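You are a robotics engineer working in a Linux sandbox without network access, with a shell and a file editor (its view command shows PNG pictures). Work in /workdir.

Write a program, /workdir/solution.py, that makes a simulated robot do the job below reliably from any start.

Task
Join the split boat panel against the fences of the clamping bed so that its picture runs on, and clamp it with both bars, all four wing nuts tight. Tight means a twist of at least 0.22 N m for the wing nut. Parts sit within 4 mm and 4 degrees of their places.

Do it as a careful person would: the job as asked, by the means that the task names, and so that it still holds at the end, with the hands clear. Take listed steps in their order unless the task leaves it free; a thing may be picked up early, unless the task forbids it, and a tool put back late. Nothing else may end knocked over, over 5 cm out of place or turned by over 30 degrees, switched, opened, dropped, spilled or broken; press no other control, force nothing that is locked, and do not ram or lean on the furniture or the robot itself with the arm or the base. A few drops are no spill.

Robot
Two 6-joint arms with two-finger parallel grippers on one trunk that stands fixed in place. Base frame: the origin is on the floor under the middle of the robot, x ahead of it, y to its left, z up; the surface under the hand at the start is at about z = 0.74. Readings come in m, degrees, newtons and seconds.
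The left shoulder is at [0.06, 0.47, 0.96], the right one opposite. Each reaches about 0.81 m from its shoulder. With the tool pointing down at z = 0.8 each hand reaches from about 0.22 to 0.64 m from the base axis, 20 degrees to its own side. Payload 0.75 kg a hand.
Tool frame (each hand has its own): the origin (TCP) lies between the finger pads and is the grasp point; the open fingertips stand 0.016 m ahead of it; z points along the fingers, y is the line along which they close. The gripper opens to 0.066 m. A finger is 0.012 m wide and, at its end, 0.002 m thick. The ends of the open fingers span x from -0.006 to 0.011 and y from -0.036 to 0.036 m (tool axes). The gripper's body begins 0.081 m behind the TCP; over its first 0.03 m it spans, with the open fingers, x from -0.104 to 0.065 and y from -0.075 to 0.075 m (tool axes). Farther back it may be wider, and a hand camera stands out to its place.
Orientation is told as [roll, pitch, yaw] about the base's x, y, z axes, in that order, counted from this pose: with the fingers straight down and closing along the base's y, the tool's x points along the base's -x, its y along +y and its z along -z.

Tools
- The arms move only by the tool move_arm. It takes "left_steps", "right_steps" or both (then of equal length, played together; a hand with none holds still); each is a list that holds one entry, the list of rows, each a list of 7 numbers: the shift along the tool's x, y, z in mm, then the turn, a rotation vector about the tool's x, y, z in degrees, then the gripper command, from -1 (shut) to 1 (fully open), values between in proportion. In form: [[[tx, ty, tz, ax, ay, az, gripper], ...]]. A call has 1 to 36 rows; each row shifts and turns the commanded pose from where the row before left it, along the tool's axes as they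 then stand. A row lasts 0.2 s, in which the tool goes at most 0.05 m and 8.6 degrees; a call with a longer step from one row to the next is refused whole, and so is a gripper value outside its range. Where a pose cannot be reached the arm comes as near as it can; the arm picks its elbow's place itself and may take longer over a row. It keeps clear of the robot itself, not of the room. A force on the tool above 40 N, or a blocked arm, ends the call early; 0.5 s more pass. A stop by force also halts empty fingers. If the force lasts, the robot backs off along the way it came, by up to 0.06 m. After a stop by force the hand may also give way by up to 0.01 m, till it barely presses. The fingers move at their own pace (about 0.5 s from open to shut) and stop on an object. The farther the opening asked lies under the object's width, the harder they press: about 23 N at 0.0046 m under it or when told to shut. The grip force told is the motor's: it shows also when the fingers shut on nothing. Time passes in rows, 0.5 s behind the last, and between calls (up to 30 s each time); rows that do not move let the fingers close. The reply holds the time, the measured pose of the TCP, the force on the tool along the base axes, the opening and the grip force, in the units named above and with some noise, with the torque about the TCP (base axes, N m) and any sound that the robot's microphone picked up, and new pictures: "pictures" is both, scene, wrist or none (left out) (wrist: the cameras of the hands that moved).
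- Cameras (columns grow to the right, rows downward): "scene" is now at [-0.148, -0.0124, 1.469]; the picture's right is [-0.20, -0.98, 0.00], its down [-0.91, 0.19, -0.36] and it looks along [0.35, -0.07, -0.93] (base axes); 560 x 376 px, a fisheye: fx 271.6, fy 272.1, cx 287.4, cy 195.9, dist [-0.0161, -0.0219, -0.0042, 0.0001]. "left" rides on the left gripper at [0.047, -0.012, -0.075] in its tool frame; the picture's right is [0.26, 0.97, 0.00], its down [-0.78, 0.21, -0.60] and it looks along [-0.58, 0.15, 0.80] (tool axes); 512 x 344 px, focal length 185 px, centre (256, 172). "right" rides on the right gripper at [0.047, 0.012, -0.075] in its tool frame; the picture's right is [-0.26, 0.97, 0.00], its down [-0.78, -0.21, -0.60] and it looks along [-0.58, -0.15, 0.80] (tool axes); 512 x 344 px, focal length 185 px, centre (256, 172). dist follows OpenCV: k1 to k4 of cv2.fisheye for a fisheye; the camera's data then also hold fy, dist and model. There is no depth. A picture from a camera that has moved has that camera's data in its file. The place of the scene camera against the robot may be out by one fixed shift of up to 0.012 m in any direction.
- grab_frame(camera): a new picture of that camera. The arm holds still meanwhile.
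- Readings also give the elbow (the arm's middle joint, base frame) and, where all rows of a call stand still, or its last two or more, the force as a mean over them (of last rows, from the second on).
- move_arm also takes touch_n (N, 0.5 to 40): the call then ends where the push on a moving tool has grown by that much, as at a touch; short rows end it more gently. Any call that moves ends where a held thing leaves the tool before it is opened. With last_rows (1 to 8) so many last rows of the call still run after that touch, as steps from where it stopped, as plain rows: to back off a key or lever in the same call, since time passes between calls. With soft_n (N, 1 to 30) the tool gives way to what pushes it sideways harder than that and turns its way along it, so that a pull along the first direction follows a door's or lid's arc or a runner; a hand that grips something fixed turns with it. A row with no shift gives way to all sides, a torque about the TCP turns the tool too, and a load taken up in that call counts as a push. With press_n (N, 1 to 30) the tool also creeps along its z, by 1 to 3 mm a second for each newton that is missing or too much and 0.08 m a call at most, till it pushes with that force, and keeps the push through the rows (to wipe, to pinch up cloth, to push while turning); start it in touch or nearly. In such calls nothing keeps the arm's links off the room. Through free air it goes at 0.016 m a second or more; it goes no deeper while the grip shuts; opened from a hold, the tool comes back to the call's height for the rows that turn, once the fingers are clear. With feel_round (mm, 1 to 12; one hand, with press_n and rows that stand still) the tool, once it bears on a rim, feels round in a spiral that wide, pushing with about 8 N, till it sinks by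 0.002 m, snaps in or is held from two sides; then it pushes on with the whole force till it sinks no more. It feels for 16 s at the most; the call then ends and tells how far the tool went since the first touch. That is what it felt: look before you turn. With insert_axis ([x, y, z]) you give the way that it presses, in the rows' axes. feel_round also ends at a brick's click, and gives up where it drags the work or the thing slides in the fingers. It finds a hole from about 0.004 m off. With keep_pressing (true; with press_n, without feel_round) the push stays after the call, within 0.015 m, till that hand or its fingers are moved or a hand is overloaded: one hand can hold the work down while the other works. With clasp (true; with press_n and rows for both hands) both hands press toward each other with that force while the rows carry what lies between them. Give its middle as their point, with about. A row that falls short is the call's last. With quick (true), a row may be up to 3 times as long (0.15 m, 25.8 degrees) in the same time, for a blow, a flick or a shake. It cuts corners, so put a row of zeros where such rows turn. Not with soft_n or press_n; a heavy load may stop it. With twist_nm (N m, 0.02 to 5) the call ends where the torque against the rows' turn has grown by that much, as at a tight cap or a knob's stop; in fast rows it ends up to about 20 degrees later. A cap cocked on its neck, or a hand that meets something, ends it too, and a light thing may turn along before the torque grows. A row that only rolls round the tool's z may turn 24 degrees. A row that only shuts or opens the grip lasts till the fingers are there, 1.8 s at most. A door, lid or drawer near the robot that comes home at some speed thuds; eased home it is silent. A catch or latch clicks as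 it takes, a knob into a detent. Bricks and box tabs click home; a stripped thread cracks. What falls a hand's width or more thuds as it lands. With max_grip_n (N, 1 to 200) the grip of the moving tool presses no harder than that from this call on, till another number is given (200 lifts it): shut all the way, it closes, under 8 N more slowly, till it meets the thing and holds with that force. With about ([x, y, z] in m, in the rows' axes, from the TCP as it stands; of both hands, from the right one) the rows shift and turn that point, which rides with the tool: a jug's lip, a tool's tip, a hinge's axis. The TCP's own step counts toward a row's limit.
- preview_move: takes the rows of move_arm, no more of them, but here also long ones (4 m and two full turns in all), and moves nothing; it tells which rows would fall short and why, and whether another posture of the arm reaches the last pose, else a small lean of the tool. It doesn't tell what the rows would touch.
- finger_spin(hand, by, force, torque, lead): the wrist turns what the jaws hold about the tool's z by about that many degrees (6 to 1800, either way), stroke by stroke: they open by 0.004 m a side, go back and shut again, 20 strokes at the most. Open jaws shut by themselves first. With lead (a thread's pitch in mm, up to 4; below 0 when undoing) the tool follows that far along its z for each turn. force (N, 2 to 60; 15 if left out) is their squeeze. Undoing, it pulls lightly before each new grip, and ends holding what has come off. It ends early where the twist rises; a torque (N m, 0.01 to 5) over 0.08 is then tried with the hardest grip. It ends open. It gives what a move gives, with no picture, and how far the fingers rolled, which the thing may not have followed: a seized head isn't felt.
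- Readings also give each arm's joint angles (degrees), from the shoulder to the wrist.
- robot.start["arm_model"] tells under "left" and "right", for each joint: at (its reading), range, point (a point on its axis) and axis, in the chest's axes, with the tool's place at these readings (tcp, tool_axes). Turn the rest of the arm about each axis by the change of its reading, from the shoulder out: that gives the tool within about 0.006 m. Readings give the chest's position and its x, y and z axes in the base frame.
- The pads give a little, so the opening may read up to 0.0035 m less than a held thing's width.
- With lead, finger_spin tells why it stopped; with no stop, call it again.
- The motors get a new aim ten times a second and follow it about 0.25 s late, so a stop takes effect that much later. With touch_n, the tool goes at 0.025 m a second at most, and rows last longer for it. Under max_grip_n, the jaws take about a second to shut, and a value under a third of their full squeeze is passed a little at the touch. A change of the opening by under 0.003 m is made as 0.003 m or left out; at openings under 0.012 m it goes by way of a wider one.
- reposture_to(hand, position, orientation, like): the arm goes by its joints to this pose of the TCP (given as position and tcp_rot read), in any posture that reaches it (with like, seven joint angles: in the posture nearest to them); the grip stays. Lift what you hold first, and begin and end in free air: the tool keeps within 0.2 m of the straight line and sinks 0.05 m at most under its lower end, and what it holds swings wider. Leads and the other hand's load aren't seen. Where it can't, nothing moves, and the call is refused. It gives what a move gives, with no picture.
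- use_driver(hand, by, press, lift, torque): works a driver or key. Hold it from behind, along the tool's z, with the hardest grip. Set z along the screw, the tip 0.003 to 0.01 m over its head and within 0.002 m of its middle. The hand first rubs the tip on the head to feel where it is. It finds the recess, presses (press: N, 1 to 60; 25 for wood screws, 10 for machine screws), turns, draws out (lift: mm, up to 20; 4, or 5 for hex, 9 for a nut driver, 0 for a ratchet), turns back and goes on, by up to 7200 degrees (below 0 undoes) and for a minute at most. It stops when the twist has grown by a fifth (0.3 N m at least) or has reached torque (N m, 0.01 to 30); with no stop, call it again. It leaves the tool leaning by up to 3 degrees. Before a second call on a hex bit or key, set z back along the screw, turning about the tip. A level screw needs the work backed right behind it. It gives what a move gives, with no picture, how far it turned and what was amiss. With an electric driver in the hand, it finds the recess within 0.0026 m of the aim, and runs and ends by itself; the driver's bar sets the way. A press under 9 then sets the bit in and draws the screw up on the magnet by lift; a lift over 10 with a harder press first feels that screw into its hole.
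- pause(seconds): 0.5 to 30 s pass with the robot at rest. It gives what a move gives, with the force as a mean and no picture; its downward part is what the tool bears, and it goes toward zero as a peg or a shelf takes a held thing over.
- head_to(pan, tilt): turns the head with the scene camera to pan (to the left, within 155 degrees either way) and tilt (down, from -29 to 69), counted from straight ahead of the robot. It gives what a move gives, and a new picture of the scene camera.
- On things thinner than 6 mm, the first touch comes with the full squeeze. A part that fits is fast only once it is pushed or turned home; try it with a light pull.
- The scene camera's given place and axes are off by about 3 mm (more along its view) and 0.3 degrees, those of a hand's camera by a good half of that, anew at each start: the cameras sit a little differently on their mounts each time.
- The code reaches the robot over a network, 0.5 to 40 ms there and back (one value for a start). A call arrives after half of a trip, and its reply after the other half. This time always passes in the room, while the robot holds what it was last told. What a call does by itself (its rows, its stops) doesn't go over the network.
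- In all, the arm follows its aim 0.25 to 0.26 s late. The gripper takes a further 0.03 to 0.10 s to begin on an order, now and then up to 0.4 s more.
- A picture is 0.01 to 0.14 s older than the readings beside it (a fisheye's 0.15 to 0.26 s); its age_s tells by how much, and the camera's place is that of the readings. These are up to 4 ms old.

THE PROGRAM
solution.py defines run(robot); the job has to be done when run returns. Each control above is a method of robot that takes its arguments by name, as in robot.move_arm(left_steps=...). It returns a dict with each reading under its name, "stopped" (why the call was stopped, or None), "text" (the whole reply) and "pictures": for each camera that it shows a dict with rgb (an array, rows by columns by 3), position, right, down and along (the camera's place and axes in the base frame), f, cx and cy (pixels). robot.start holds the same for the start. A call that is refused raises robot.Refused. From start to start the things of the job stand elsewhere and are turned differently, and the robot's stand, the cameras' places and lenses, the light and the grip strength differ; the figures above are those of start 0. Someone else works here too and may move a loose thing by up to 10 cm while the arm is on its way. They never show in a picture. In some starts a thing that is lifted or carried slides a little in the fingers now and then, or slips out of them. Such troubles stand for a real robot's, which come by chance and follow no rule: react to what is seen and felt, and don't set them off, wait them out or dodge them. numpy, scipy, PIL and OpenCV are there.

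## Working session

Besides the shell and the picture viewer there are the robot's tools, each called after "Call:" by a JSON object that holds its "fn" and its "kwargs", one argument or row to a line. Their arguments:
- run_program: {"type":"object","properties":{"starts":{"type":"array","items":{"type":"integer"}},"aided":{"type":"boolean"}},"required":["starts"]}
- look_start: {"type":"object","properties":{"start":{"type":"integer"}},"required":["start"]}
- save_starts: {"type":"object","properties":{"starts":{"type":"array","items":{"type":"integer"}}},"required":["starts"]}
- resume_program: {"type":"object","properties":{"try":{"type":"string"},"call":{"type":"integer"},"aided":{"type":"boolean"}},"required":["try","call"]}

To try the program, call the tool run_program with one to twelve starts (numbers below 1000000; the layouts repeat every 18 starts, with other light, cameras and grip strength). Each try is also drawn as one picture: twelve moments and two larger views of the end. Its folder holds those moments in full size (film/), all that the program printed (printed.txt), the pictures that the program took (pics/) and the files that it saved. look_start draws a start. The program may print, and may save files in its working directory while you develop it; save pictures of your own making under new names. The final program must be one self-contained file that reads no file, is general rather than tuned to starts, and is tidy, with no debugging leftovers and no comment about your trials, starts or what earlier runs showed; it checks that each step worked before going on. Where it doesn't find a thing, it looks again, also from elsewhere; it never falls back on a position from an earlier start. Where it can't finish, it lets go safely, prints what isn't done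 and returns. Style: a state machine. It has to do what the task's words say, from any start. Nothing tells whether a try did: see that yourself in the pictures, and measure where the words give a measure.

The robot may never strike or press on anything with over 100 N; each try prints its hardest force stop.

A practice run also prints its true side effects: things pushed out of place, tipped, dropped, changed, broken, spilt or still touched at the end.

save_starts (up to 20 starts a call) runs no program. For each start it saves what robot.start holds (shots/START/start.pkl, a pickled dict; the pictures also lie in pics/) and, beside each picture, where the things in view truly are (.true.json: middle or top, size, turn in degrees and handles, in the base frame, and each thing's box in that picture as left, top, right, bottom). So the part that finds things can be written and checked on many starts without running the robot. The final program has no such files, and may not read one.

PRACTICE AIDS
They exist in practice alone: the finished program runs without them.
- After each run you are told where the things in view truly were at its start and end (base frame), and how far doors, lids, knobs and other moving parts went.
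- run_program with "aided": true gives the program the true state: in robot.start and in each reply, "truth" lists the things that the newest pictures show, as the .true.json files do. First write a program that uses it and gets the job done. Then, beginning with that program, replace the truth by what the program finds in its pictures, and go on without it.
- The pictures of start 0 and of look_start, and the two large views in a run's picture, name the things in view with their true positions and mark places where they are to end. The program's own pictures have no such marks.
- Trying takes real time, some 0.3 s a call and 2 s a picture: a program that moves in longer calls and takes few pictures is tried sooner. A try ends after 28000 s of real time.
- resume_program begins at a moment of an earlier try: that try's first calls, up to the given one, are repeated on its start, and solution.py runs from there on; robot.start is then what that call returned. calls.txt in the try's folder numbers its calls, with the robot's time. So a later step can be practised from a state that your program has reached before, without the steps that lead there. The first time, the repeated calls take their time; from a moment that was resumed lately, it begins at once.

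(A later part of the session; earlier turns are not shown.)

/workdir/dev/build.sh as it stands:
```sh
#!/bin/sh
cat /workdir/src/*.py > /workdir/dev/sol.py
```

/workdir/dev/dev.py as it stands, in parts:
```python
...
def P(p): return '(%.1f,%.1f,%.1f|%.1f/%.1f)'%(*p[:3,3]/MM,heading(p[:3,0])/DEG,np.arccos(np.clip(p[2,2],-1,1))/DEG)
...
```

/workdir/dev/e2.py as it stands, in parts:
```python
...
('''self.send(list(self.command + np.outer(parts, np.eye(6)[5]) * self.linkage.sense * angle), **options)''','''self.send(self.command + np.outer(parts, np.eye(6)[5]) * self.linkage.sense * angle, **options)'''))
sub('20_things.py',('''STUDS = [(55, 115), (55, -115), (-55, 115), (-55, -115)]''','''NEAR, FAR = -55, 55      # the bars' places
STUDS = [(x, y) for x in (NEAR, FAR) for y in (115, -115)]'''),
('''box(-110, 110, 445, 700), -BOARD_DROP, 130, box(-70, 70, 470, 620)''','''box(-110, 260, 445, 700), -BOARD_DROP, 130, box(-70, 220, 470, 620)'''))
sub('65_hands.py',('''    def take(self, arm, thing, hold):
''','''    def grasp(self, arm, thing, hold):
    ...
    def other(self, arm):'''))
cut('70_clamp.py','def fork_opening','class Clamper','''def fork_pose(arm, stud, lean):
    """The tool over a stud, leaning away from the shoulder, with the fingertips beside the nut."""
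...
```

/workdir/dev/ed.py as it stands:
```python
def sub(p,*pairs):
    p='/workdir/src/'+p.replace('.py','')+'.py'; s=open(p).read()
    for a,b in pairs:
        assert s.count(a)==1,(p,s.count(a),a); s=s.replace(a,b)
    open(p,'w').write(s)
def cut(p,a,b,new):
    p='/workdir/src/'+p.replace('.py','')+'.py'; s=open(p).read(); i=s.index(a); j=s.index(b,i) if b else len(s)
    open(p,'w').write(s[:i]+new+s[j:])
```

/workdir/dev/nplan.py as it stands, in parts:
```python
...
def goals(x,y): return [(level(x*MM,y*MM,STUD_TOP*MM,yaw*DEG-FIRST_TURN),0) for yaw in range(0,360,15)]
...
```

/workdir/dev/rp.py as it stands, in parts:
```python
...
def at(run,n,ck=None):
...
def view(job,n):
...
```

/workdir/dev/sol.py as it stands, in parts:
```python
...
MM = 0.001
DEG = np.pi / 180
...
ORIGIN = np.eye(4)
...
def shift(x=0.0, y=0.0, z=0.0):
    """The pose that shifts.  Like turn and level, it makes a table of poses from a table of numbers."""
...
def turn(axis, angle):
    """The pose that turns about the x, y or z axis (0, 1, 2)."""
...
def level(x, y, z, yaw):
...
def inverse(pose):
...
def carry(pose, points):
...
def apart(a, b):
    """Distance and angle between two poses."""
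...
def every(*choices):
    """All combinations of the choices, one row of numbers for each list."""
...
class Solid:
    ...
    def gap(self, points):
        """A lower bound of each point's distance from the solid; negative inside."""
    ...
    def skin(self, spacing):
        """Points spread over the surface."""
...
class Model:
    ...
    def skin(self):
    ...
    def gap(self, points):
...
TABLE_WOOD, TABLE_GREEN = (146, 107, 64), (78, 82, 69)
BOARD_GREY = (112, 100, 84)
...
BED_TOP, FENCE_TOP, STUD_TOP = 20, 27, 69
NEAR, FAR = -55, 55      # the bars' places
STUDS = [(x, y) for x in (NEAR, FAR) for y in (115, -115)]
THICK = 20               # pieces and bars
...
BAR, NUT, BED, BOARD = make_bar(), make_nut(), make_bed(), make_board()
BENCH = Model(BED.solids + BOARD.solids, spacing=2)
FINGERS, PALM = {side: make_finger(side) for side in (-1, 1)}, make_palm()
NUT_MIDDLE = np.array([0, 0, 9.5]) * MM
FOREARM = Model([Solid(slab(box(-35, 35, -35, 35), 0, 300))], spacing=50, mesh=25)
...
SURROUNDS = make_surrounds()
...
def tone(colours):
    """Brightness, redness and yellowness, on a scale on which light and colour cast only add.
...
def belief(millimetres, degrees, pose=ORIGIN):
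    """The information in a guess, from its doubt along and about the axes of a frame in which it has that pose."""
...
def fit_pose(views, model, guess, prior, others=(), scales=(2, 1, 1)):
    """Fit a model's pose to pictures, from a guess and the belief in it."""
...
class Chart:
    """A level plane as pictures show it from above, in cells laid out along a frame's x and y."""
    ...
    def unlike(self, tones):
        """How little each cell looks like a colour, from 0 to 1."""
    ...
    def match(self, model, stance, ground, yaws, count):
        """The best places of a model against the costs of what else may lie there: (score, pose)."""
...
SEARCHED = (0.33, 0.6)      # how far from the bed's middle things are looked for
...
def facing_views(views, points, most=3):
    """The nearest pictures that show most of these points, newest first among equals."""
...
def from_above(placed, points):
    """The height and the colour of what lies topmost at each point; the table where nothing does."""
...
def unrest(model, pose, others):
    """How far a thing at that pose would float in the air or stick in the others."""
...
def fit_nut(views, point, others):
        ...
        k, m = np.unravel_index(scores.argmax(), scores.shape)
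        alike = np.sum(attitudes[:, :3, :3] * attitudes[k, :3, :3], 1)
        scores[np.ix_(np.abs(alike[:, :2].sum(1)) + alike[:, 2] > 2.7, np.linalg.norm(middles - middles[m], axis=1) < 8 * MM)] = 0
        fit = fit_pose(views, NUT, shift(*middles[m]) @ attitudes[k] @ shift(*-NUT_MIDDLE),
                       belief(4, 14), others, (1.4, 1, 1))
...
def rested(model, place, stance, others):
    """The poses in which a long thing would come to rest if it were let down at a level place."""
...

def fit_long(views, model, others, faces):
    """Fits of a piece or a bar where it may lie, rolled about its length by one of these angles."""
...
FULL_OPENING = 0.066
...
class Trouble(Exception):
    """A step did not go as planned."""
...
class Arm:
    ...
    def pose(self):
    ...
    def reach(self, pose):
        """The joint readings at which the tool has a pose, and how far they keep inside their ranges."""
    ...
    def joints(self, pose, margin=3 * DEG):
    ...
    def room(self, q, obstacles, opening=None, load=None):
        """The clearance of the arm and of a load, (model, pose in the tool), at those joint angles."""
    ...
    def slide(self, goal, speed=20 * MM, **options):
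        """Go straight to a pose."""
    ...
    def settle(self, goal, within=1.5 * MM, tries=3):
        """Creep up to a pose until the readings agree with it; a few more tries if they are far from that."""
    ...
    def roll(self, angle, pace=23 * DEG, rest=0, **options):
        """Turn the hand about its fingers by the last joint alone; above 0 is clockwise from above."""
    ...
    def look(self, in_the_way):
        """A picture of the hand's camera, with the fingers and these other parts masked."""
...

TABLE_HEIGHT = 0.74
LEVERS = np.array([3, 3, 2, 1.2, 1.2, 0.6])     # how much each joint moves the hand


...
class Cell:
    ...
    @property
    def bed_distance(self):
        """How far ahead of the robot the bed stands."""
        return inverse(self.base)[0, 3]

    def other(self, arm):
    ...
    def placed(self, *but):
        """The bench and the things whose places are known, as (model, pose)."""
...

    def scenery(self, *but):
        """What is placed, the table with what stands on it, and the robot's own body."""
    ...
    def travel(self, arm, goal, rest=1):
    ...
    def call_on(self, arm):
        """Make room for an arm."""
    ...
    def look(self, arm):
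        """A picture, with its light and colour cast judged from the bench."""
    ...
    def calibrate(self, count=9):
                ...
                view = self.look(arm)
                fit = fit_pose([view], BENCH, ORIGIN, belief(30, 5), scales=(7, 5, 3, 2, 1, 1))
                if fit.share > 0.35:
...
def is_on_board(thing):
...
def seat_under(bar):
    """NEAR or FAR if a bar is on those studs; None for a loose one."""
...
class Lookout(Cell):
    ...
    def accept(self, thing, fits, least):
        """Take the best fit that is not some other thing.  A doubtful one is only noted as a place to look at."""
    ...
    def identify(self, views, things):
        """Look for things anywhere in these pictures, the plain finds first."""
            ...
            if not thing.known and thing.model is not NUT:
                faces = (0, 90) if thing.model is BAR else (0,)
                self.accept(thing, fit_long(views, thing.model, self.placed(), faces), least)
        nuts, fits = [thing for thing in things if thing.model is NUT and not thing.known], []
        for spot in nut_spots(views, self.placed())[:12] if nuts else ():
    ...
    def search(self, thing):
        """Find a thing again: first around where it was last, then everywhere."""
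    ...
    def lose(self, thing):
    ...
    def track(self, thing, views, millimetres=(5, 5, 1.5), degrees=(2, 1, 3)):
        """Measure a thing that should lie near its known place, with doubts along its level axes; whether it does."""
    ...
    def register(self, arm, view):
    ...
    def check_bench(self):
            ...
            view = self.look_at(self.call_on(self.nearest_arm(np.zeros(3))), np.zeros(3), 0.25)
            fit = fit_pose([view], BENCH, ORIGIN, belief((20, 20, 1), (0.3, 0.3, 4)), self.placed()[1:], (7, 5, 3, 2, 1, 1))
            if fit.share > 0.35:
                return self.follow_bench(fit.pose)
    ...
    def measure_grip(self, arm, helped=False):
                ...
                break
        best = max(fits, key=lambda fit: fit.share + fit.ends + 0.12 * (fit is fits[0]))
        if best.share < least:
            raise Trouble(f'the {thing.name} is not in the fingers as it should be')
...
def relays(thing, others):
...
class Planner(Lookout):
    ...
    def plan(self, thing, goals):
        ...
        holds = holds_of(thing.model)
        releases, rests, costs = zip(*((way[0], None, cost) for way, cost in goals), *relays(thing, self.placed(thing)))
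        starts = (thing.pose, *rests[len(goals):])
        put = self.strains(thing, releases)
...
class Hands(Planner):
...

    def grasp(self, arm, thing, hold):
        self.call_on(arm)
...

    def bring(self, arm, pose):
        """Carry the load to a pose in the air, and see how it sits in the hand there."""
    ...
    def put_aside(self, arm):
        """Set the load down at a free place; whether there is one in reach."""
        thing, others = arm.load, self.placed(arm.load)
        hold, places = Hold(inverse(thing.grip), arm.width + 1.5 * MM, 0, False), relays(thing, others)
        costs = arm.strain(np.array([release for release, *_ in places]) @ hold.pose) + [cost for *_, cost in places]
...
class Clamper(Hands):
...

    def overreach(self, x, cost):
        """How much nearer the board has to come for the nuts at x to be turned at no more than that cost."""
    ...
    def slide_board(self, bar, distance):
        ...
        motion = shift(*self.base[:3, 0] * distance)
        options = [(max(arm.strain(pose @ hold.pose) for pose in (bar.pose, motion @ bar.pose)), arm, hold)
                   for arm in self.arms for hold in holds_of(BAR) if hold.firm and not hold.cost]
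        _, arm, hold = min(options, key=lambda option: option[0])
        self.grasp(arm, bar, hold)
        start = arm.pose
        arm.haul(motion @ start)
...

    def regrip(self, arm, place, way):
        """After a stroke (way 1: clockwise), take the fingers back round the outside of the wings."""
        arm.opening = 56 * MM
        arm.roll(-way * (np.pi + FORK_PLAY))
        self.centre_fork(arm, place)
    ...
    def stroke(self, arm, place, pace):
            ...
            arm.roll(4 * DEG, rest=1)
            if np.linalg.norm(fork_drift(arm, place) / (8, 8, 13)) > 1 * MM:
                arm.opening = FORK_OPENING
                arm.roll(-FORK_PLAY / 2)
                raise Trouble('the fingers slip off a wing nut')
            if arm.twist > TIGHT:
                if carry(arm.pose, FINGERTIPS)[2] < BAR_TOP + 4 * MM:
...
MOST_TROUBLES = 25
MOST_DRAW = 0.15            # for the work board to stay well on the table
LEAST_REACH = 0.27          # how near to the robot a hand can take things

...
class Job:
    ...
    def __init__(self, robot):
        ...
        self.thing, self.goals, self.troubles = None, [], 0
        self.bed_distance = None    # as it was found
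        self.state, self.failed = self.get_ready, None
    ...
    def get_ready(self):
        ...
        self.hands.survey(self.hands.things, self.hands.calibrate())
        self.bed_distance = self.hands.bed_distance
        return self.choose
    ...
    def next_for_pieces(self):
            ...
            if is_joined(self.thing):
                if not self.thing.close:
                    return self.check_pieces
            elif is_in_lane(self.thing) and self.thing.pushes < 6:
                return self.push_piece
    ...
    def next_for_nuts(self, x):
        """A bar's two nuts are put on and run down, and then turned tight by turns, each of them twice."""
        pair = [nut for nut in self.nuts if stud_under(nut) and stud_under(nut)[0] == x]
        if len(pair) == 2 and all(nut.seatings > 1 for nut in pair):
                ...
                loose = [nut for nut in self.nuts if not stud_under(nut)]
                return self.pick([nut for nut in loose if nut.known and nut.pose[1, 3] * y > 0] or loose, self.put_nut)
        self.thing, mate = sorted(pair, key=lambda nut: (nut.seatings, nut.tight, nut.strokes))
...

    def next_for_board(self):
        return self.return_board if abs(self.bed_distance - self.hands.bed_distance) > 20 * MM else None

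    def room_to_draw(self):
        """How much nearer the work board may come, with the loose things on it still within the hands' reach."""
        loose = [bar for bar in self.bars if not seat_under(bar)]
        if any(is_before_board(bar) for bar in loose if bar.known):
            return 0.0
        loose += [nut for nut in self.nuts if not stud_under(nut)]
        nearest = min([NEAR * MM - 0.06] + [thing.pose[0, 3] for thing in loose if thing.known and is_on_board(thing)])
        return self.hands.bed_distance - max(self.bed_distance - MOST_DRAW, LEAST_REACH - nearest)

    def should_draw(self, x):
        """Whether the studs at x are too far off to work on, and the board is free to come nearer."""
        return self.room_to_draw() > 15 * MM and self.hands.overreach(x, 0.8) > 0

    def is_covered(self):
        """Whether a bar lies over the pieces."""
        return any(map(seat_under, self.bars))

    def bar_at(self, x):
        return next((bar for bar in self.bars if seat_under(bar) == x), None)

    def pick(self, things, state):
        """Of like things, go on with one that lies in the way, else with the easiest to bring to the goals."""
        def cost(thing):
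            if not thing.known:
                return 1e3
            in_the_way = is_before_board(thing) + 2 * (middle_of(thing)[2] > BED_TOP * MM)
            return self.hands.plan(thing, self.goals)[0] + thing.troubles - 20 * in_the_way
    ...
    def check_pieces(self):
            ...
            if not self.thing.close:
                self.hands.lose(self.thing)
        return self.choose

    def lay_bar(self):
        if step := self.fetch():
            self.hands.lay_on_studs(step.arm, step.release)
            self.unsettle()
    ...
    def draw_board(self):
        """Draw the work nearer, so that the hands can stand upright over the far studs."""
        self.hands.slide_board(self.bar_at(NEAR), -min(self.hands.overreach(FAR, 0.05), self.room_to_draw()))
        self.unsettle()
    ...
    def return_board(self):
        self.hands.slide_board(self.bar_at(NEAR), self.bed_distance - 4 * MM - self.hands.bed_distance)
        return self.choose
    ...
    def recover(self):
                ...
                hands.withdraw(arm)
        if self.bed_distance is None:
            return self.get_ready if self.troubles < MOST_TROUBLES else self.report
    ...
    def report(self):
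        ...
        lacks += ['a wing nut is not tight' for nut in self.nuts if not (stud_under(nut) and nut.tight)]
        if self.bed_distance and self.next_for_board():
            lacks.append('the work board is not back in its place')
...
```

View /workdir/v/a.png

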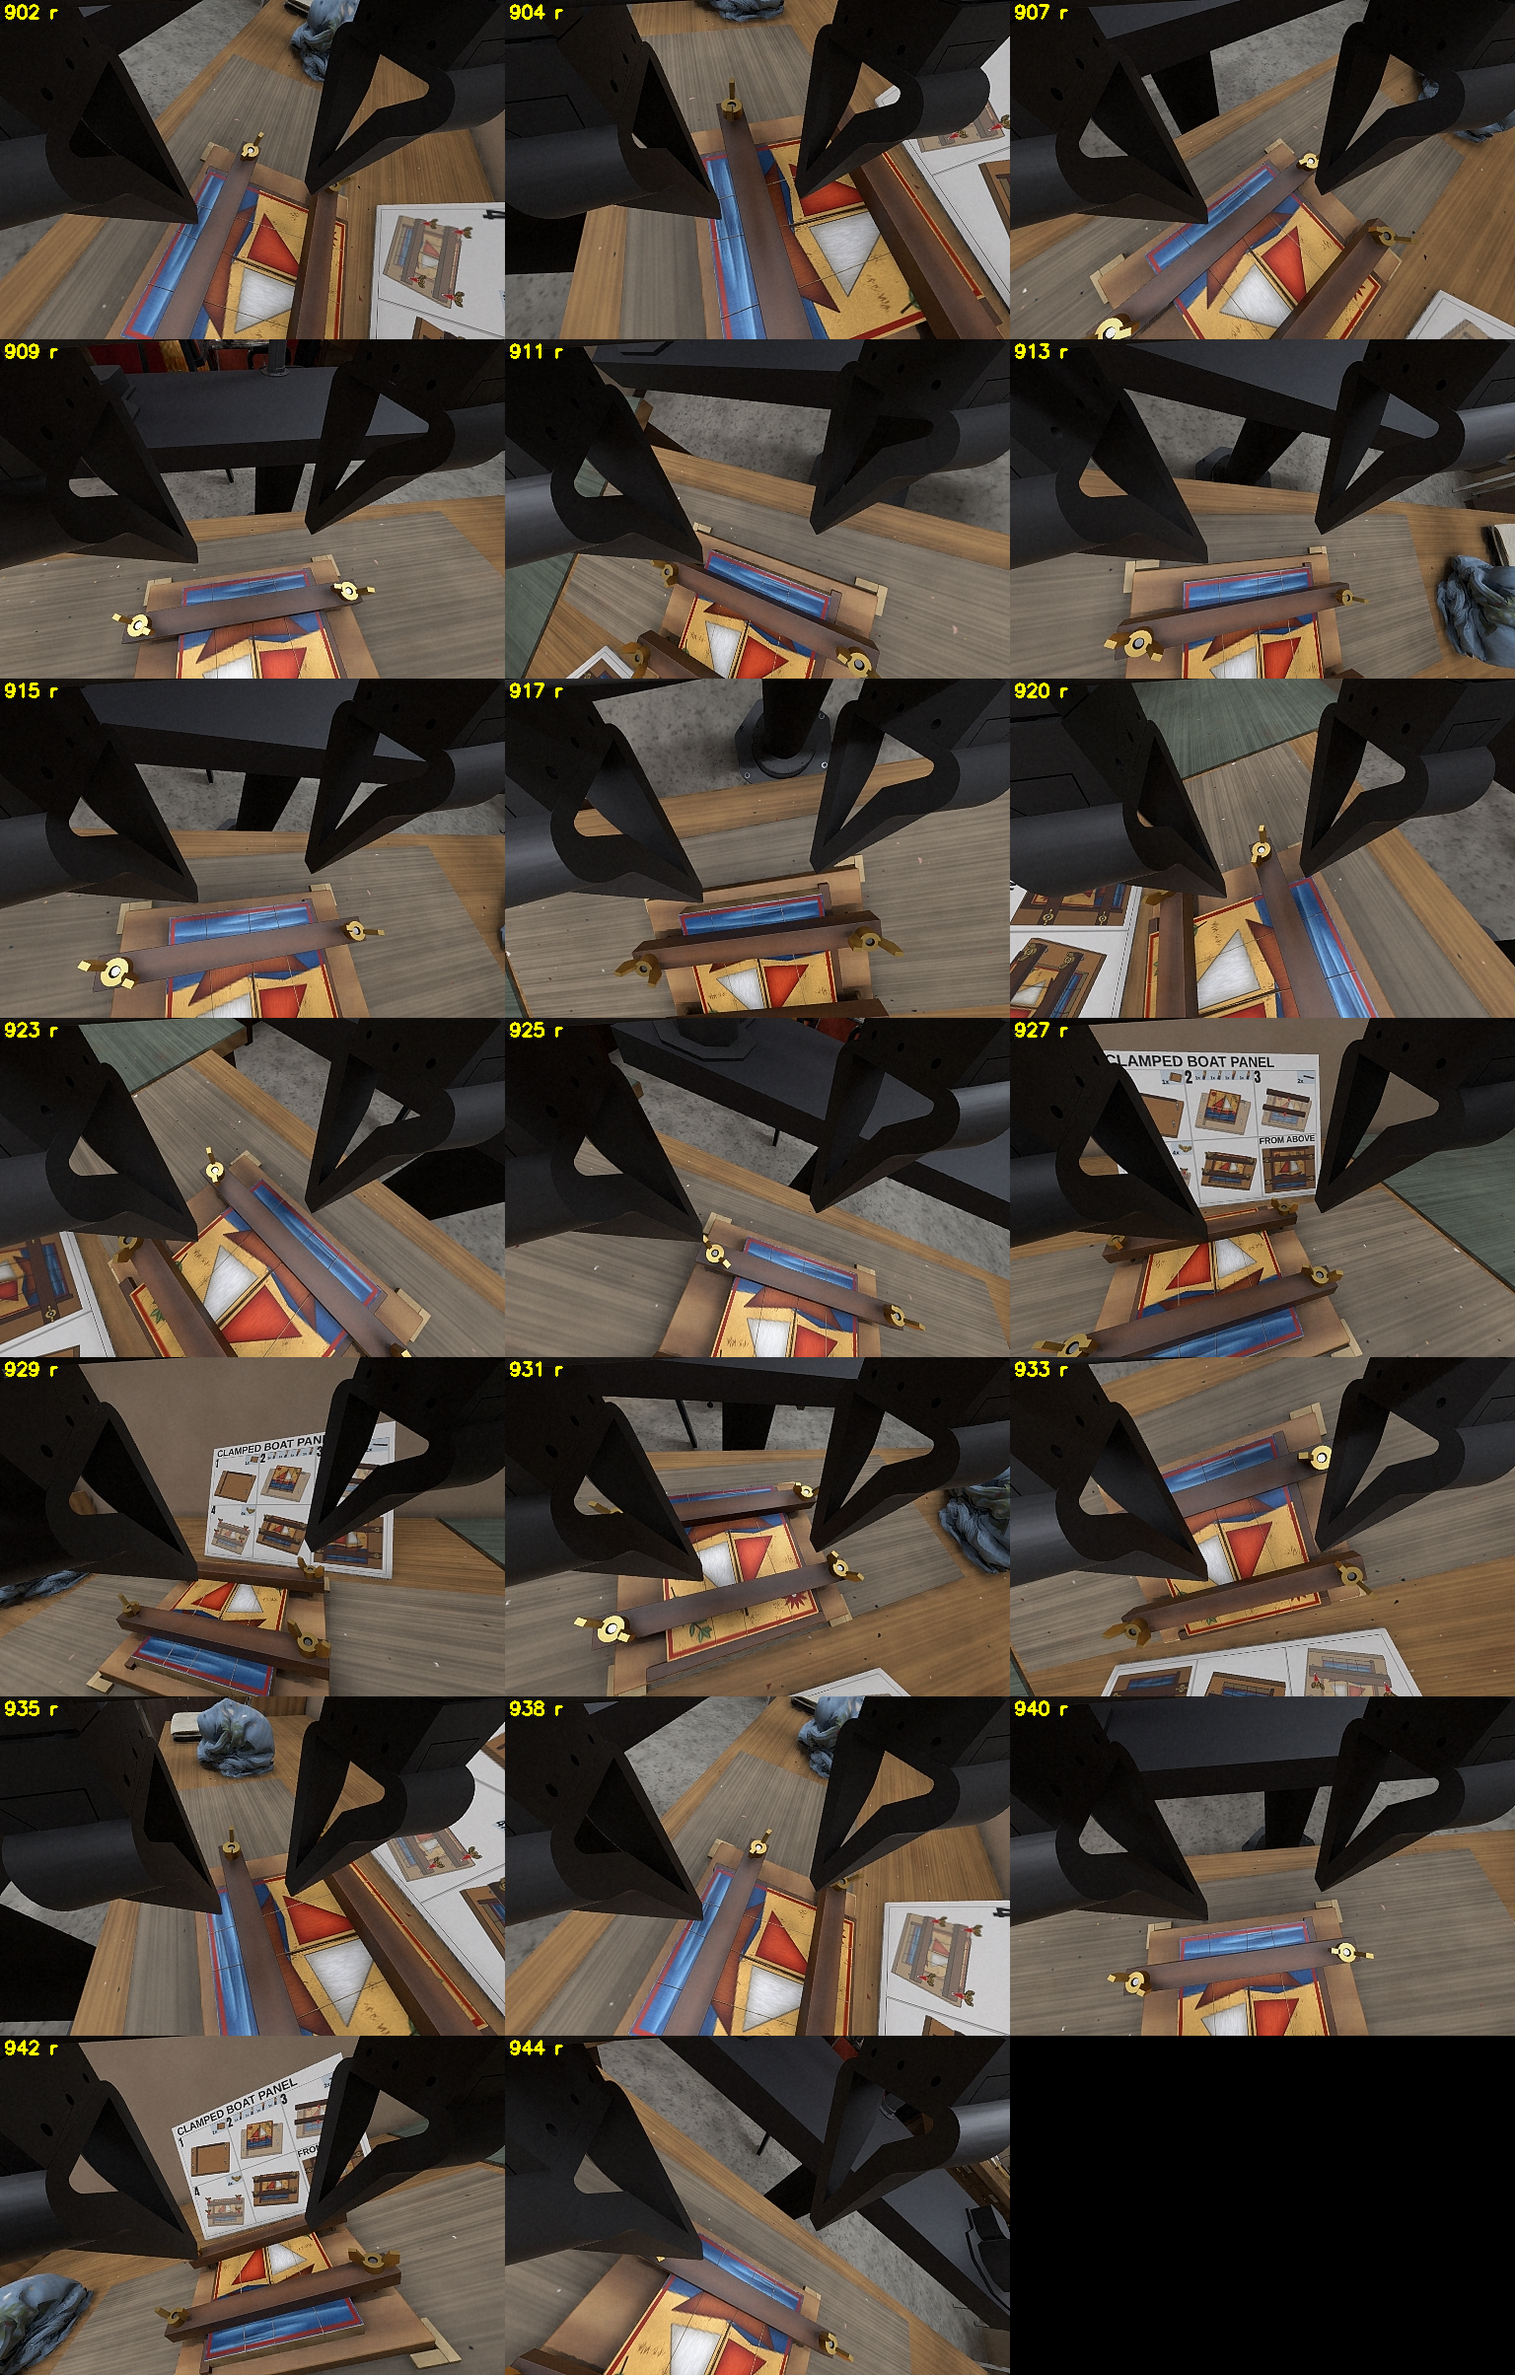

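```bash
cd /workdir/dev; cat > /tmp/a.py <<'E'
from rp import *
job=at('048_start107',324); h=job.hands; arm,v=view(job,324); v=h.register(arm,v)
nut=min(job.nuts,key=lambda t:np.linalg.norm(t.pose[:2,3]-(-.122,.382)))
grip=inverse(arm.pose)@shift(*carry(arm.pose,PAD))@turn(2,np.pi)@turn(0,24*DEG)@shift(z=-.018)
for angle,along in ((0, 0), (15, 0), (-15, 0), (0, 12), (0, -12), (30, 0), (-30, 0)):
    g = shift(*PAD + along * MM * X) @ turn(1, angle * DEG) @ shift(*-PAD) @ grip
    out=[]
    for sc in ((4,3,2,1,1),(2,1,1)):
        f=fit_pose([v],NUT,arm.pose@g,belief((4,1,4),(1.5,8,6),shift(*-PAD)@g),h.placed(nut),sc); out.append('%s s%.2f e%.2f n%d'%(P(f.pose),f.share,f.ends,f.count))
    print(angle,along,*out)
E
python3 - < /tmp/a.py 2>&1 | tail; cd ..; cat runs/04[68]*/out.txt | grep 'grip change' | python3 -c "
import sys,re,numpy as np
R=[]
for l in sys.stdin:
    m=re.search(r'\[(.*?)\] s([\d.]+) n(\d+) w ([\d.]+)',l); R.append([*map(float,m[1].split()),float(m[2]),float(m[3]),float(m[4])])
R=np.array(R); np.set_printoptions(suppress=True,precision=2,linewidth=150)
for name,k in (('faces',R[:,8]<13),('boss',(R[:,8]>15)&(R[:,8]<18.5)),('tips',(R[:,8]>40)&(R[:,7]<150)&(R[:,6]>.55)),('bar',(R[:,8]>18.5)&(R[:,8]<28))):
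    print(name,k.sum()); print(np.percentile(np.abs(R[k][:,:7]),[3,50,90,97,100],axis=0))
"
```

```text
 324   538   register [ 0.   -0.01 -0.01 -0.   -0.   -0.  ] s0.04 n3
0 0 (-146.9,199.7,31.1|-179.4/22.6) s0.52 e0.54 n75 (-146.9,199.6,31.1|-179.4/22.6) s0.52 e0.55 n75
15 0 (-147.1,197.8,32.3|179.0/32.0) s0.37 e0.38 n45 (-147.0,198.0,31.8|179.3/33.3) s0.35 e0.37 n43
-15 0 (-146.9,199.9,30.9|-179.4/21.5) s0.54 e0.58 n80 (-146.9,199.9,31.0|-179.3/21.5) s0.55 e0.59 n81
0 12 (-144.8,190.0,26.2|-176.4/25.5) s0.16 e0.16 n28 (-146.2,189.1,26.7|-178.7/26.6) s0.12 e0.12 n21
0 -12 (-147.0,200.2,30.6|-179.3/23.0) s0.42 e0.43 n62 (-147.4,208.1,34.5|-179.7/24.5) s0.03 e0.05 n4
30 0 (-145.8,192.4,36.7|-178.6/57.6) s0.63 e0.62 n88 (-145.8,192.4,36.7|-178.6/57.5) s0.64 e0.63 n89
-30 0 (-146.9,200.4,30.7|-179.0/20.2) s0.61 e0.66 n91 (-146.9,200.3,30.7|-179.0/20.3) s0.62 e0.68 n94
faces 15
[[ 0.02  0.02  0.03  0.02  1.09  0.08  0.73]
 [ 0.42  0.27  0.96  0.14  3.71  0.8   0.94]
 [ 1.91  0.76  1.7   0.25  6.42  2.1   0.97]
 [ 2.47  0.89  1.8   0.27  9.26  2.81  0.98]
 [ 2.55  0.89  1.8   0.27 10.8   3.1   0.98]]
boss 168
[[ 0.02  0.01  0.04  0.01  0.02  0.01  0.36]
 [ 0.28  0.15  0.43  0.19  0.49  0.24  0.74]
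 [ 0.68  0.34  1.21  0.49  1.94  0.74  0.82]
 [ 1.    0.44  1.64  0.8   5.05  1.57  0.85]
 [ 2.19  0.9   3.44  1.39  8.71 11.14  0.89]]
tips 64
[[ 0.04  0.04  0.14  0.04  0.2   0.03  0.64]
 [ 0.45  0.2   1.14  0.23  1.73  0.34  0.85]
 [ 0.93  0.47  2.32  0.55  6.25  1.23  0.92]
 [ 1.06  0.72  3.07  0.91 26.13  2.38  0.96]
 [ 1.97  0.93  3.58  2.74 34.16  7.93  0.98]]
bar 166
[[ 0.02  0.01  0.02  0.03  0.02  0.01  0.26]
 [ 0.9   0.23  0.41  0.28  0.48  0.2   0.72]
 [ 5.53  0.59  2.34  0.78  2.62  0.56  0.87]
 [11.4   0.83  4.82  1.15  5.66  0.84  0.92]
 [14.73  1.12  8.1   1.7  29.08  1.45  0.97]]
```

```bash
cd /workdir/dev; cat > /tmp/e.py <<'E'
from ed import *
sub('55_keep',
("        best = max(fits, key=lambda fit: fit.share + fit.ends + 0.12 * (fit is fits[0]))\n",
 "        best = max(fits, key=lambda fit: fit.share + fit.ends - np.dot(apart(fit.pose, thing.pose), (8, 0.3)))\n"),
("""            fit = fit_pose([view], BENCH, ORIGIN, belief((20, 20, 1), (0.3, 0.3, 4)), self.placed()[1:], (7, 5, 3, 2, 1, 1))
""","""            fit = max((fit_pose([view], BENCH, ORIGIN, belief((20, 20, 1), (0.3, 0.3, 4)), self.placed()[1:], WIDE_SEARCH[k:])
                       for k in range(4)), key=lambda fit: fit.share)
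"""),
("                self.accept(thing, fit_long(views, thing.model, self.placed(), faces), least)\n",
 "                self.accept(thing, fit_long(views, thing.model, self.placed()), least)\n"),
("                faces = (0, 90) if thing.model is BAR else (0,)\n",""))
sub('50_cell',
("scales=(7, 5, 3, 2, 1, 1)","scales=WIDE_SEARCH"),
("TABLE_HEIGHT = 0.74\n","TABLE_HEIGHT = 0.74\nWIDE_SEARCH = (7, 5, 3, 2, 1, 1)                # scales of a fit from a rough guess\n"),
('''    def bed_distance(self):
        """How far ahead of the robot the bed stands."""
        return inverse(self.base)[0, 3]
''','''    def bed_place(self):
        """How far ahead of the robot and to its left the bed stands."""
        return inverse(self.base)[:2, 3]
'''),
('''    def scenery(self, *but):''','''    def doubted(self, *but):
        """The things that may lie where they were last seen or put, as (model, pose)."""
        return [(thing.model, thing.pose) for thing in self.things
                if thing.pose is not None and not thing.known and thing not in but]

    def scenery(self, *but):'''))
sub('60_plan',("""        releases, rests, costs = zip(*((way[0], None, cost) for way, cost in goals), *relays(thing, self.placed(thing)))
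""","""        places = relays(thing, self.placed(thing) + self.doubted(thing))
        releases, rests, costs = zip(*((way[0], None, cost) for way, cost in goals), *places)
"""))
sub('65_hands',("thing, others = arm.load, self.placed(arm.load)\n        hold,","thing, others = arm.load, self.placed(arm.load) + self.doubted(arm.load)\n        hold,"))
cut('65_hands','    def grasp(self','    def bring(','''    def reach_for(self, arm, thing, hold):
        """Bring the open fingers before a thing; how tightly they will fit around it, and a picture."""
        extra, tightness = self.play_room(arm, thing, thing.pose, hold)
        if not extra:
            raise Trouble(f'there is no room to take the {thing.name} that way')
        self.call_on(arm).opening = min(hold.width + extra, FULL_OPENING)
        self.travel(arm, arm.joints(thing.pose @ hold.onset @ shift(z=-APPROACH)), rest=2)
        return tightness, self.look(arm)

    def grasp(self, arm, thing, hold, tightness):
        tool, opening = thing.pose @ hold.onset, arm.opening
        arm.settle(tool @ shift(z=-18 * MM), 3 * MM)
        if tightness > 1:
            arm.slide(tool, 6 * MM, rest=1, touching=True)
        else:
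            arm.settle(tool, tries=2)
        miss = (inverse(arm.pose) @ tool)[:3, 3]
        arm.grip(0)
        if abs(arm.width + 1.5 * MM - hold.width) > 4 * MM:
            arm.grip(opening)
            raise Trouble(f'the fingers did not close on the {thing.name} as they should')
        thing.grip = shift(miss[0], 0, miss[2]) @ inverse(hold.pose)

    def take(self, arm, thing, hold):
        for _ in range(3):
            expected, (tightness, view) = thing.pose, self.reach_for(arm, thing, hold)
            if not self.track(thing, [view]):
                self.lose(thing)
            if apart(expected, thing.pose)[0] < 8 * MM:
                break
        self.grasp(arm, thing, hold, tightness)
        arm.load = thing
        arm.slide(shift(z=HOVER) @ arm.pose, 12 * MM)

''')
cut('34_find','def fit_long(',None,'''def fit_long(views, model, others):
    """Fits of a piece or a bar where it may lie.  A bar may also lie on its side, or be on a pair of studs."""
    chart = Chart(views, shift(z=17 * MM), SEARCHED, 3 * MM)
    colours = BOARD_GREY, TABLE_WOOD, TABLE_GREEN, from_above(others, chart.points)[1]
    ground = np.min([chart.unlike(tone(np.float32(colour))) for colour in colours], 0).clip(0, 0.8)
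    ground[SURROUNDS.gap(chart.points) < -20 * MM] = 0
    yaws = np.arange(0, 180 if model is BAR else 360, 6) * DEG
    guesses = [(guess, likeness) for stance in turn(0, [0, np.pi / 2] if model is BAR else [0])
               for likeness, place in chart.match(model, stance, ground, yaws, 5) if likeness > -0.18
               for guess in rested(model, place, stance, others)]
    fits = []
    for guess, likeness in guesses + [(seat, None) for seat in BAR_SEATS.values() if model is BAR]:
        if near := facing_views(views, carry(guess, model.skin[::20]), 4):
            fit = fit_pose(near, model, guess, belief(2, 1) if likeness is None else belief(8, (8, 3, 5)), others, (3, 2, 1, 1))
            fit.worth = (fit.share + fit.ends) / 2
            fit.worth += fit.worth - 0.7 if likeness is None else likeness - unrest(model, fit.pose, others) / (30 * MM)
            fits.append(fit)
    return fits


''')
sub('20_things',("NUT_MIDDLE =","BAR_SEATS = {x: level(x * MM, 0, (BED_TOP + 1.5 * THICK) * MM, np.pi / 2) for x in (NEAR, FAR)}\nNUT_MIDDLE ="))
cut('70_clamp','    def overreach(','''        options = [(max(arm.strain''','''    def overreach(self, x, slide=(0, 0)):
        """The cost of turning the more awkward of the nuts at x, after a slide of the work board."""
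        return max(self.fork_place((x, y) + np.divide(slide, MM))[0] for _, y in STUDS[:2])

    def slide_board(self, bar, slide):
        """Take a bar that is on its studs by its middle, and slide the work board with it (ahead, to the left)."""
        motion = shift(*self.base[:3, :2] @ slide)
''')
sub('70_clamp',("""        self.grasp(arm, bar, hold)
""","""        tightness, view = self.reach_for(arm, bar, hold)
        self.register(arm, view)
        self.grasp(arm, bar, hold, tightness)
"""),
("""        arm.opening = 56 * MM
""","""        self.check_fork(arm, place, 1.5)
        arm.opening = 56 * MM
"""),
("""            if np.linalg.norm(fork_drift(arm, place) / (8, 8, 13)) > 1 * MM:
                arm.opening = FORK_OPENING
                arm.roll(-FORK_PLAY / 2)
                raise Trouble('the fingers slip off a wing nut')
""","""            self.check_fork(arm, place)
"""),
("    def regrip(self",'''    def check_fork(self, arm, place, leeway=1.0):
        if np.linalg.norm(fork_drift(arm, place) / (8, 8, 13)) > leeway * MM:
            arm.opening = FORK_OPENING
            arm.roll(-FORK_PLAY / 2)
            raise Trouble('the fingers slip off a wing nut')

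    def regrip(self'''))
sub('90_job',
("MOST_DRAW = 0.15            # for the work board to stay well on the table\n",
 "MOST_DRAW = 0.165           # for the work board to stay well on the table\nMOST_SHIFT = 0.05           # to the left, for it to keep clear of what lies beside it\n"),
("self.bed_distance = None    # as it was found","self.bed_place = None       # as it was found"),
("self.bed_distance = self.hands.bed_distance","self.bed_place = self.hands.bed_place"),
("if self.bed_distance is None:","if self.bed_place is None:"),
("if self.bed_distance and self.next_for_board():","if self.bed_place is not None and self.next_for_board():"),
("""            if not self.thing.close:
                return self.check_bar
""","""            if not self.thing.close and not self.nuts_at(x):
                return self.check_bar
"""),
("pair = [nut for nut in self.nuts if stud_under(nut) and stud_under(nut)[0] == x]","pair = self.nuts_at(x)"),
("[nut for nut in loose if nut.known and nut.pose[1, 3] * y > 0]","[nut for nut in loose if not nut.known or nut.pose[1, 3] * y > 0]"),
("    def pick(self","    def nuts_at(self, x):\n        return [nut for nut in self.nuts if stud_under(nut) and stud_under(nut)[0] == x]\n\n    def pick(self"),
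('''"""Of like things, go on with one that lies in the way, else with the easiest to bring to the goals."""''',
 '''"""Of like things, go on with one that is missing or in the way, else with the easiest to bring to the goals."""'''),
("                return 1e3\n","                return 30 * thing.troubles - 50\n"),
("""            self.hands.lose(self.thing)
        return self.choose

    def put_nut""","""            self.hands.lose(self.thing)
        if x := seat_under(self.thing):
            self.thing.pose = BAR_SEATS[x]
        return self.choose

    def put_nut"""),
("-min(self.hands.overreach(FAR, 0.05), self.room_to_draw()))","self.best_draw())"),
("self.bed_distance - 4 * MM - self.hands.bed_distance)","self.bed_place - (4 * MM, 0) - self.hands.bed_place)"))
cut('90_job','    def next_for_board(','    def is_covered(','''    def next_for_board(self):
        return self.return_board if np.linalg.norm(self.bed_place - self.hands.bed_place) > 22 * MM else None

    def room_to_draw(self):
        """How far the work board may come nearer and go to the left, leaving the loose things alone and in reach."""
        bars = [bar for bar in self.bars if not seat_under(bar)]
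        if any(is_before_board(bar) for bar in bars if bar.known):
            return 0, 0
        loose = bars + [nut for nut in self.nuts if not stud_under(nut)]
        riding = [thing for thing in loose if thing.known and is_on_board(thing)]
        nearest = min([NEAR * MM - 0.06] + [thing.pose[0, 3] for thing in riding])
        left_is_free = all(thing in riding or (thing.known and thing.pose[1, 3] < 0) for thing in loose)
        x, y = self.hands.bed_place
        return x - max(self.bed_place[0] - MOST_DRAW, LEAST_REACH - nearest), (self.bed_place[1] + MOST_SHIFT - y) * left_is_free

    def best_draw(self):
        """The shortest slide of the work board that brings the far studs within easy reach, as far as there is room."""
        nearer, left = np.maximum(self.room_to_draw(), 0)
        return min(every(np.linspace(0, -nearer, 12), np.linspace(0, left, 3)).T,
                   key=lambda slide: min(self.hands.overreach(FAR, slide), 99 + 9 * slide[0]) + np.abs(slide) @ (2, 12))

    def should_draw(self, x):
        """Whether the studs at x are too far off to work on, and the board is free to come nearer."""
        return self.hands.overreach(x) > 0.8 and np.linalg.norm(self.best_draw()) > 15 * MM

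''')
E
python3 - < /tmp/e.py; sh build.sh; grep -n 'bed_distance' sol.py dev.py rec.py; awk 'length>125' sol.py; cat > /tmp/a.py <<'E'
from rp import *
for run in sorted(glob.glob('/workdir/runs/048*')):
    run=os.path.basename(run); l=[x for x in open('/workdir/runs/%s/out.txt'%run) if 'bench moved' in x][0]; n=int([x for x in open('/workdir/runs/%s/out.txt'%run) if 'hauled' in x][0].split()[0])
    job=at(run,n); job.bed_place=job.hands.bed_place; t=time.process_time(); s=job.best_draw(); print(run,job.bed_place,np.array(job.room_to_draw())/MM,s/MM,'%.2f %.1fs'%(job.hands.overreach(FAR,s),time.process_time()-t))
for run,ns in (('048_start107',(915,917)),('048_start107',(925,927,929)),('048_start100',(805,807)),('048_start101',(318,320))):
    job=at(run,ns[-1]); V=[view(job,n)[1] for n in ns]; b=[b for b in job.bars if not seat_under(b)][0]; b.known=False; job.hands.identify(V,[b])
E
python3 - < /tmp/a.py 2>&1 | tail -30
```

```text
        scores[np.ix_(np.abs(alike[:, :2].sum(1)) + alike[:, 2] > 2.7, np.linalg.norm(middles - middles[m], axis=1) < 8 * MM)] = 0
            fit = fit_pose(near, model, guess, belief(2, 1) if likeness is None else belief(8, (8, 3, 5)), others, (3, 2, 1, 1))
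            fit = max((fit_pose([view], BENCH, ORIGIN, belief((20, 20, 1), (0.3, 0.3, 4)), self.placed()[1:], WIDE_SEARCH[k:])
        return x - max(self.bed_place[0] - MOST_DRAW, LEAST_REACH - nearest), (self.bed_place[1] + MOST_SHIFT - y) * left_is_free
048_start100 [ 0.53 -0.04] [101.12  50.  ] [-101.12    0.  ] 0.23 0.3s
048_start101 [0.57 0.  ] [146.65  50.  ] [-133.32    0.  ] -0.01 0.3s
048_start103 [ 0.53 -0.14] [102.21  50.  ] [-102.21    0.  ] 2.43 0.3s
048_start104 [ 0.52 -0.05] [102.04  50.  ] [-102.04    0.  ] 0.13 0.3s
048_start105 [ 0.47 -0.15] [47.5  0. ] [-47.5   0. ] 2.09 0.3s
048_start106 [ 0.52 -0.09] [99.42  0.  ] [-99.42   0.  ] 2.50 0.3s
048_start107 [ 0.53 -0.14] [100.31   0.  ] [-100.31    0.  ] 2.47 0.3s
048_start92 [0.47 0.05] [49.16  0.  ] [-49.16   0.  ] 0.47 0.3s
048_start96 [ 0.53 -0.04] [102.59   0.  ] [-102.59    0.  ] 0.35 0.3s
048_start97 [0.52 0.  ] [95.67  0.  ] [-78.28   0.  ] -0.00 0.3s
048_start98 [ 0.52 -0.04] [85.62 50.  ] [-85.62  25.  ] 0.09 0.3s
048_start99 [ 0.62 -0.1 ] [165.   0.] [-165.    0.] 5.47 0.2s
 917  1553     fits (-55.3,-0.5,50.9|90.2/0.8) s0.82 w0.71 (-38.9,-54.0,85.3|89.4/165.5) s0.23 w0.48
 917  1553 identify cla(-55.3,-0.5,50.9|90.2/0.8)
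 929  1581     fits (-55.0,-1.1,50.7|90.2/0.6) s0.84 w0.78 (56.5,-1.1,49.9|89.6/0.9) s0.73 w0.73
 929  1581 identify cla(-55.0,-1.1,50.7|90.2/0.6)
 807  1444     fits (-60.7,-33.6,79.4|91.5/14.1) s0.58 w0.54 (-72.5,-54.7,58.6|84.2/62.5) s0.69 w0.53
 807  1444     fits (-60.7,-33.6,79.4|91.5/14.1) s0.58 w0.54 (-72.5,-54.7,58.6|84.2/62.5) s0.69 w0.53
 807  1444 identify cla(-60.7,-33.6,79.4|91.5/14.1)
 320   550     fits (-152.5,-162.6,11.0|90.3/0.5) s0.94 w1.25 (-152.5,-162.2,7.2|91.8/90.3) s0.34 w0.65
 320   550 identify cla(-152.5,-162.6,11.0|90.3/0.5)
```

```bash
cd /workdir/dev; cat > /tmp/e.py <<'E'
from ed import *
sub('90_job',("""        return min(every(np.linspace(0, -nearer, 12), np.linspace(0, left, 3)).T,
                   key=lambda slide: min(self.hands.overreach(FAR, slide), 99 + 9 * slide[0]) + np.abs(slide) @ (2, 12))
""","""        slides = every(np.linspace(-nearer, 0, 16), (0, left)).T
        return min(slides, key=lambda slide: self.hands.overreach(FAR, slide) + slide @ (-2, 50))
"""),
("""        return x - max(self.bed_place[0] - MOST_DRAW, LEAST_REACH - nearest), (self.bed_place[1] + MOST_SHIFT - y) * left_is_free
""","""        least_x, most_y = self.bed_place + (-MOST_DRAW, MOST_SHIFT)
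        return x - max(least_x, LEAST_REACH - nearest), most_y - y if left_is_free else 0
"""))
sub('55_keep',("""            fit = max((fit_pose([view], BENCH, ORIGIN, belief((20, 20, 1), (0.3, 0.3, 4)), self.placed()[1:], WIDE_SEARCH[k:])
                       for k in range(4)), key=lambda fit: fit.share)
""","""            fits = [fit_pose([view], BENCH, ORIGIN, belief((20, 20, 1), (0.3, 0.3, 4)), self.placed()[1:], WIDE_SEARCH[k:])
                    for k in range(4)]
            fit = max(fits, key=lambda fit: fit.share)
"""))
sub('34_find',("""        alike = np.sum(attitudes[:, :3, :3] * attitudes[k, :3, :3], 1)
        scores[np.ix_(np.abs(alike[:, :2].sum(1)) + alike[:, 2] > 2.7, np.linalg.norm(middles - middles[m], axis=1) < 8 * MM)] = 0
""","""        x, y, z = np.sum(attitudes[:, :3, :3] * attitudes[k, :3, :3], 1).T
        scores[np.ix_(np.abs(x + y) + z > 2.7, np.linalg.norm(middles - middles[m], axis=1) < 8 * MM)] = 0
"""))
cut('34_find','    guesses = [(guess, likeness)',None,'''    fits = []
    for stance in turn(0, [0, np.pi / 2] if model is BAR else [0]):
        for likeness, place in chart.match(model, stance, ground, yaws, 5):
            for guess in rested(model, place, stance, others) if likeness > -0.18 else ():
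                if fit := fit_near(views, model, guess, belief(8, (8, 3, 5)), others):
                    fits.append(replace(fit, worth=fit.worth + likeness - unrest(model, fit.pose, others) / (30 * MM)))
    for seat in BAR_SEATS.values() if model is BAR else ():
        if (fit := fit_near(views, BAR, seat, belief(2, 1), others)) and fit.share > 0.6:
            fits.append(fit)
    return fits


''')
sub('34_find',("def fit_long(",'''def fit_near(views, model, guess, prior, others):
    """A long thing's fit to those pictures that show its guessed pose best; None if none does."""
    if near := facing_views(views, carry(guess, model.skin[::20]), 4):
        fit = fit_pose(near, model, guess, prior, others, (3, 2, 1, 1))
        return replace(fit, worth=(fit.share + fit.ends) / 2)
    return None


def fit_long('''))
E
python3 - < /tmp/e.py; sh build.sh; python3 - < /tmp/a.py 2>&1 | tail -12; python3 -m pyflakes sol.py 2>&1 | head; cat ../solution.py
```

```text
048_start97 [0.52 0.  ] [95.67  0.  ] [-82.92   0.  ] -0.01 0.2s
048_start98 [ 0.52 -0.04] [85.62 50.  ] [-85.62   0.  ] 0.67 0.2s
048_start99 [ 0.62 -0.1 ] [165.   0.] [-165.    0.] 5.47 0.2s
 917  1553     fits (-55.3,-0.5,50.9|90.2/0.8) s0.82 w0.70 (-38.9,-54.0,85.3|89.4/165.5) s0.23 w0.48
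 917  1553 identify cla(-55.3,-0.5,50.9|90.2/0.8)
 929  1581     fits (-55.0,-1.1,50.7|90.2/0.6) s0.84 w0.74 (56.5,-1.1,49.9|89.6/0.9) s0.73 w0.72
 929  1581 identify cla(-55.0,-1.1,50.7|90.2/0.6)
 807  1444     fits (-60.7,-33.6,79.4|91.5/14.1) s0.58 w0.54 (-72.5,-54.7,58.6|84.2/62.5) s0.69 w0.53
 807  1444     fits (-60.7,-33.6,79.4|91.5/14.1) s0.58 w0.54 (-72.5,-54.7,58.6|84.2/62.5) s0.69 w0.53
 807  1444 identify cla(-60.7,-33.6,79.4|91.5/14.1)
 320   550     fits (-152.5,-162.6,11.0|90.3/0.5) s0.94 w1.25 (-152.5,-162.2,7.2|91.8/90.3) s0.34 w0.65
 320   550 identify cla(-152.5,-162.6,11.0|90.3/0.5)
python3.13: No module named pyflakes
import sys; sys.path.insert(0,'/workdir/dev'); import dev
def run(robot): dev.start(robot)
```

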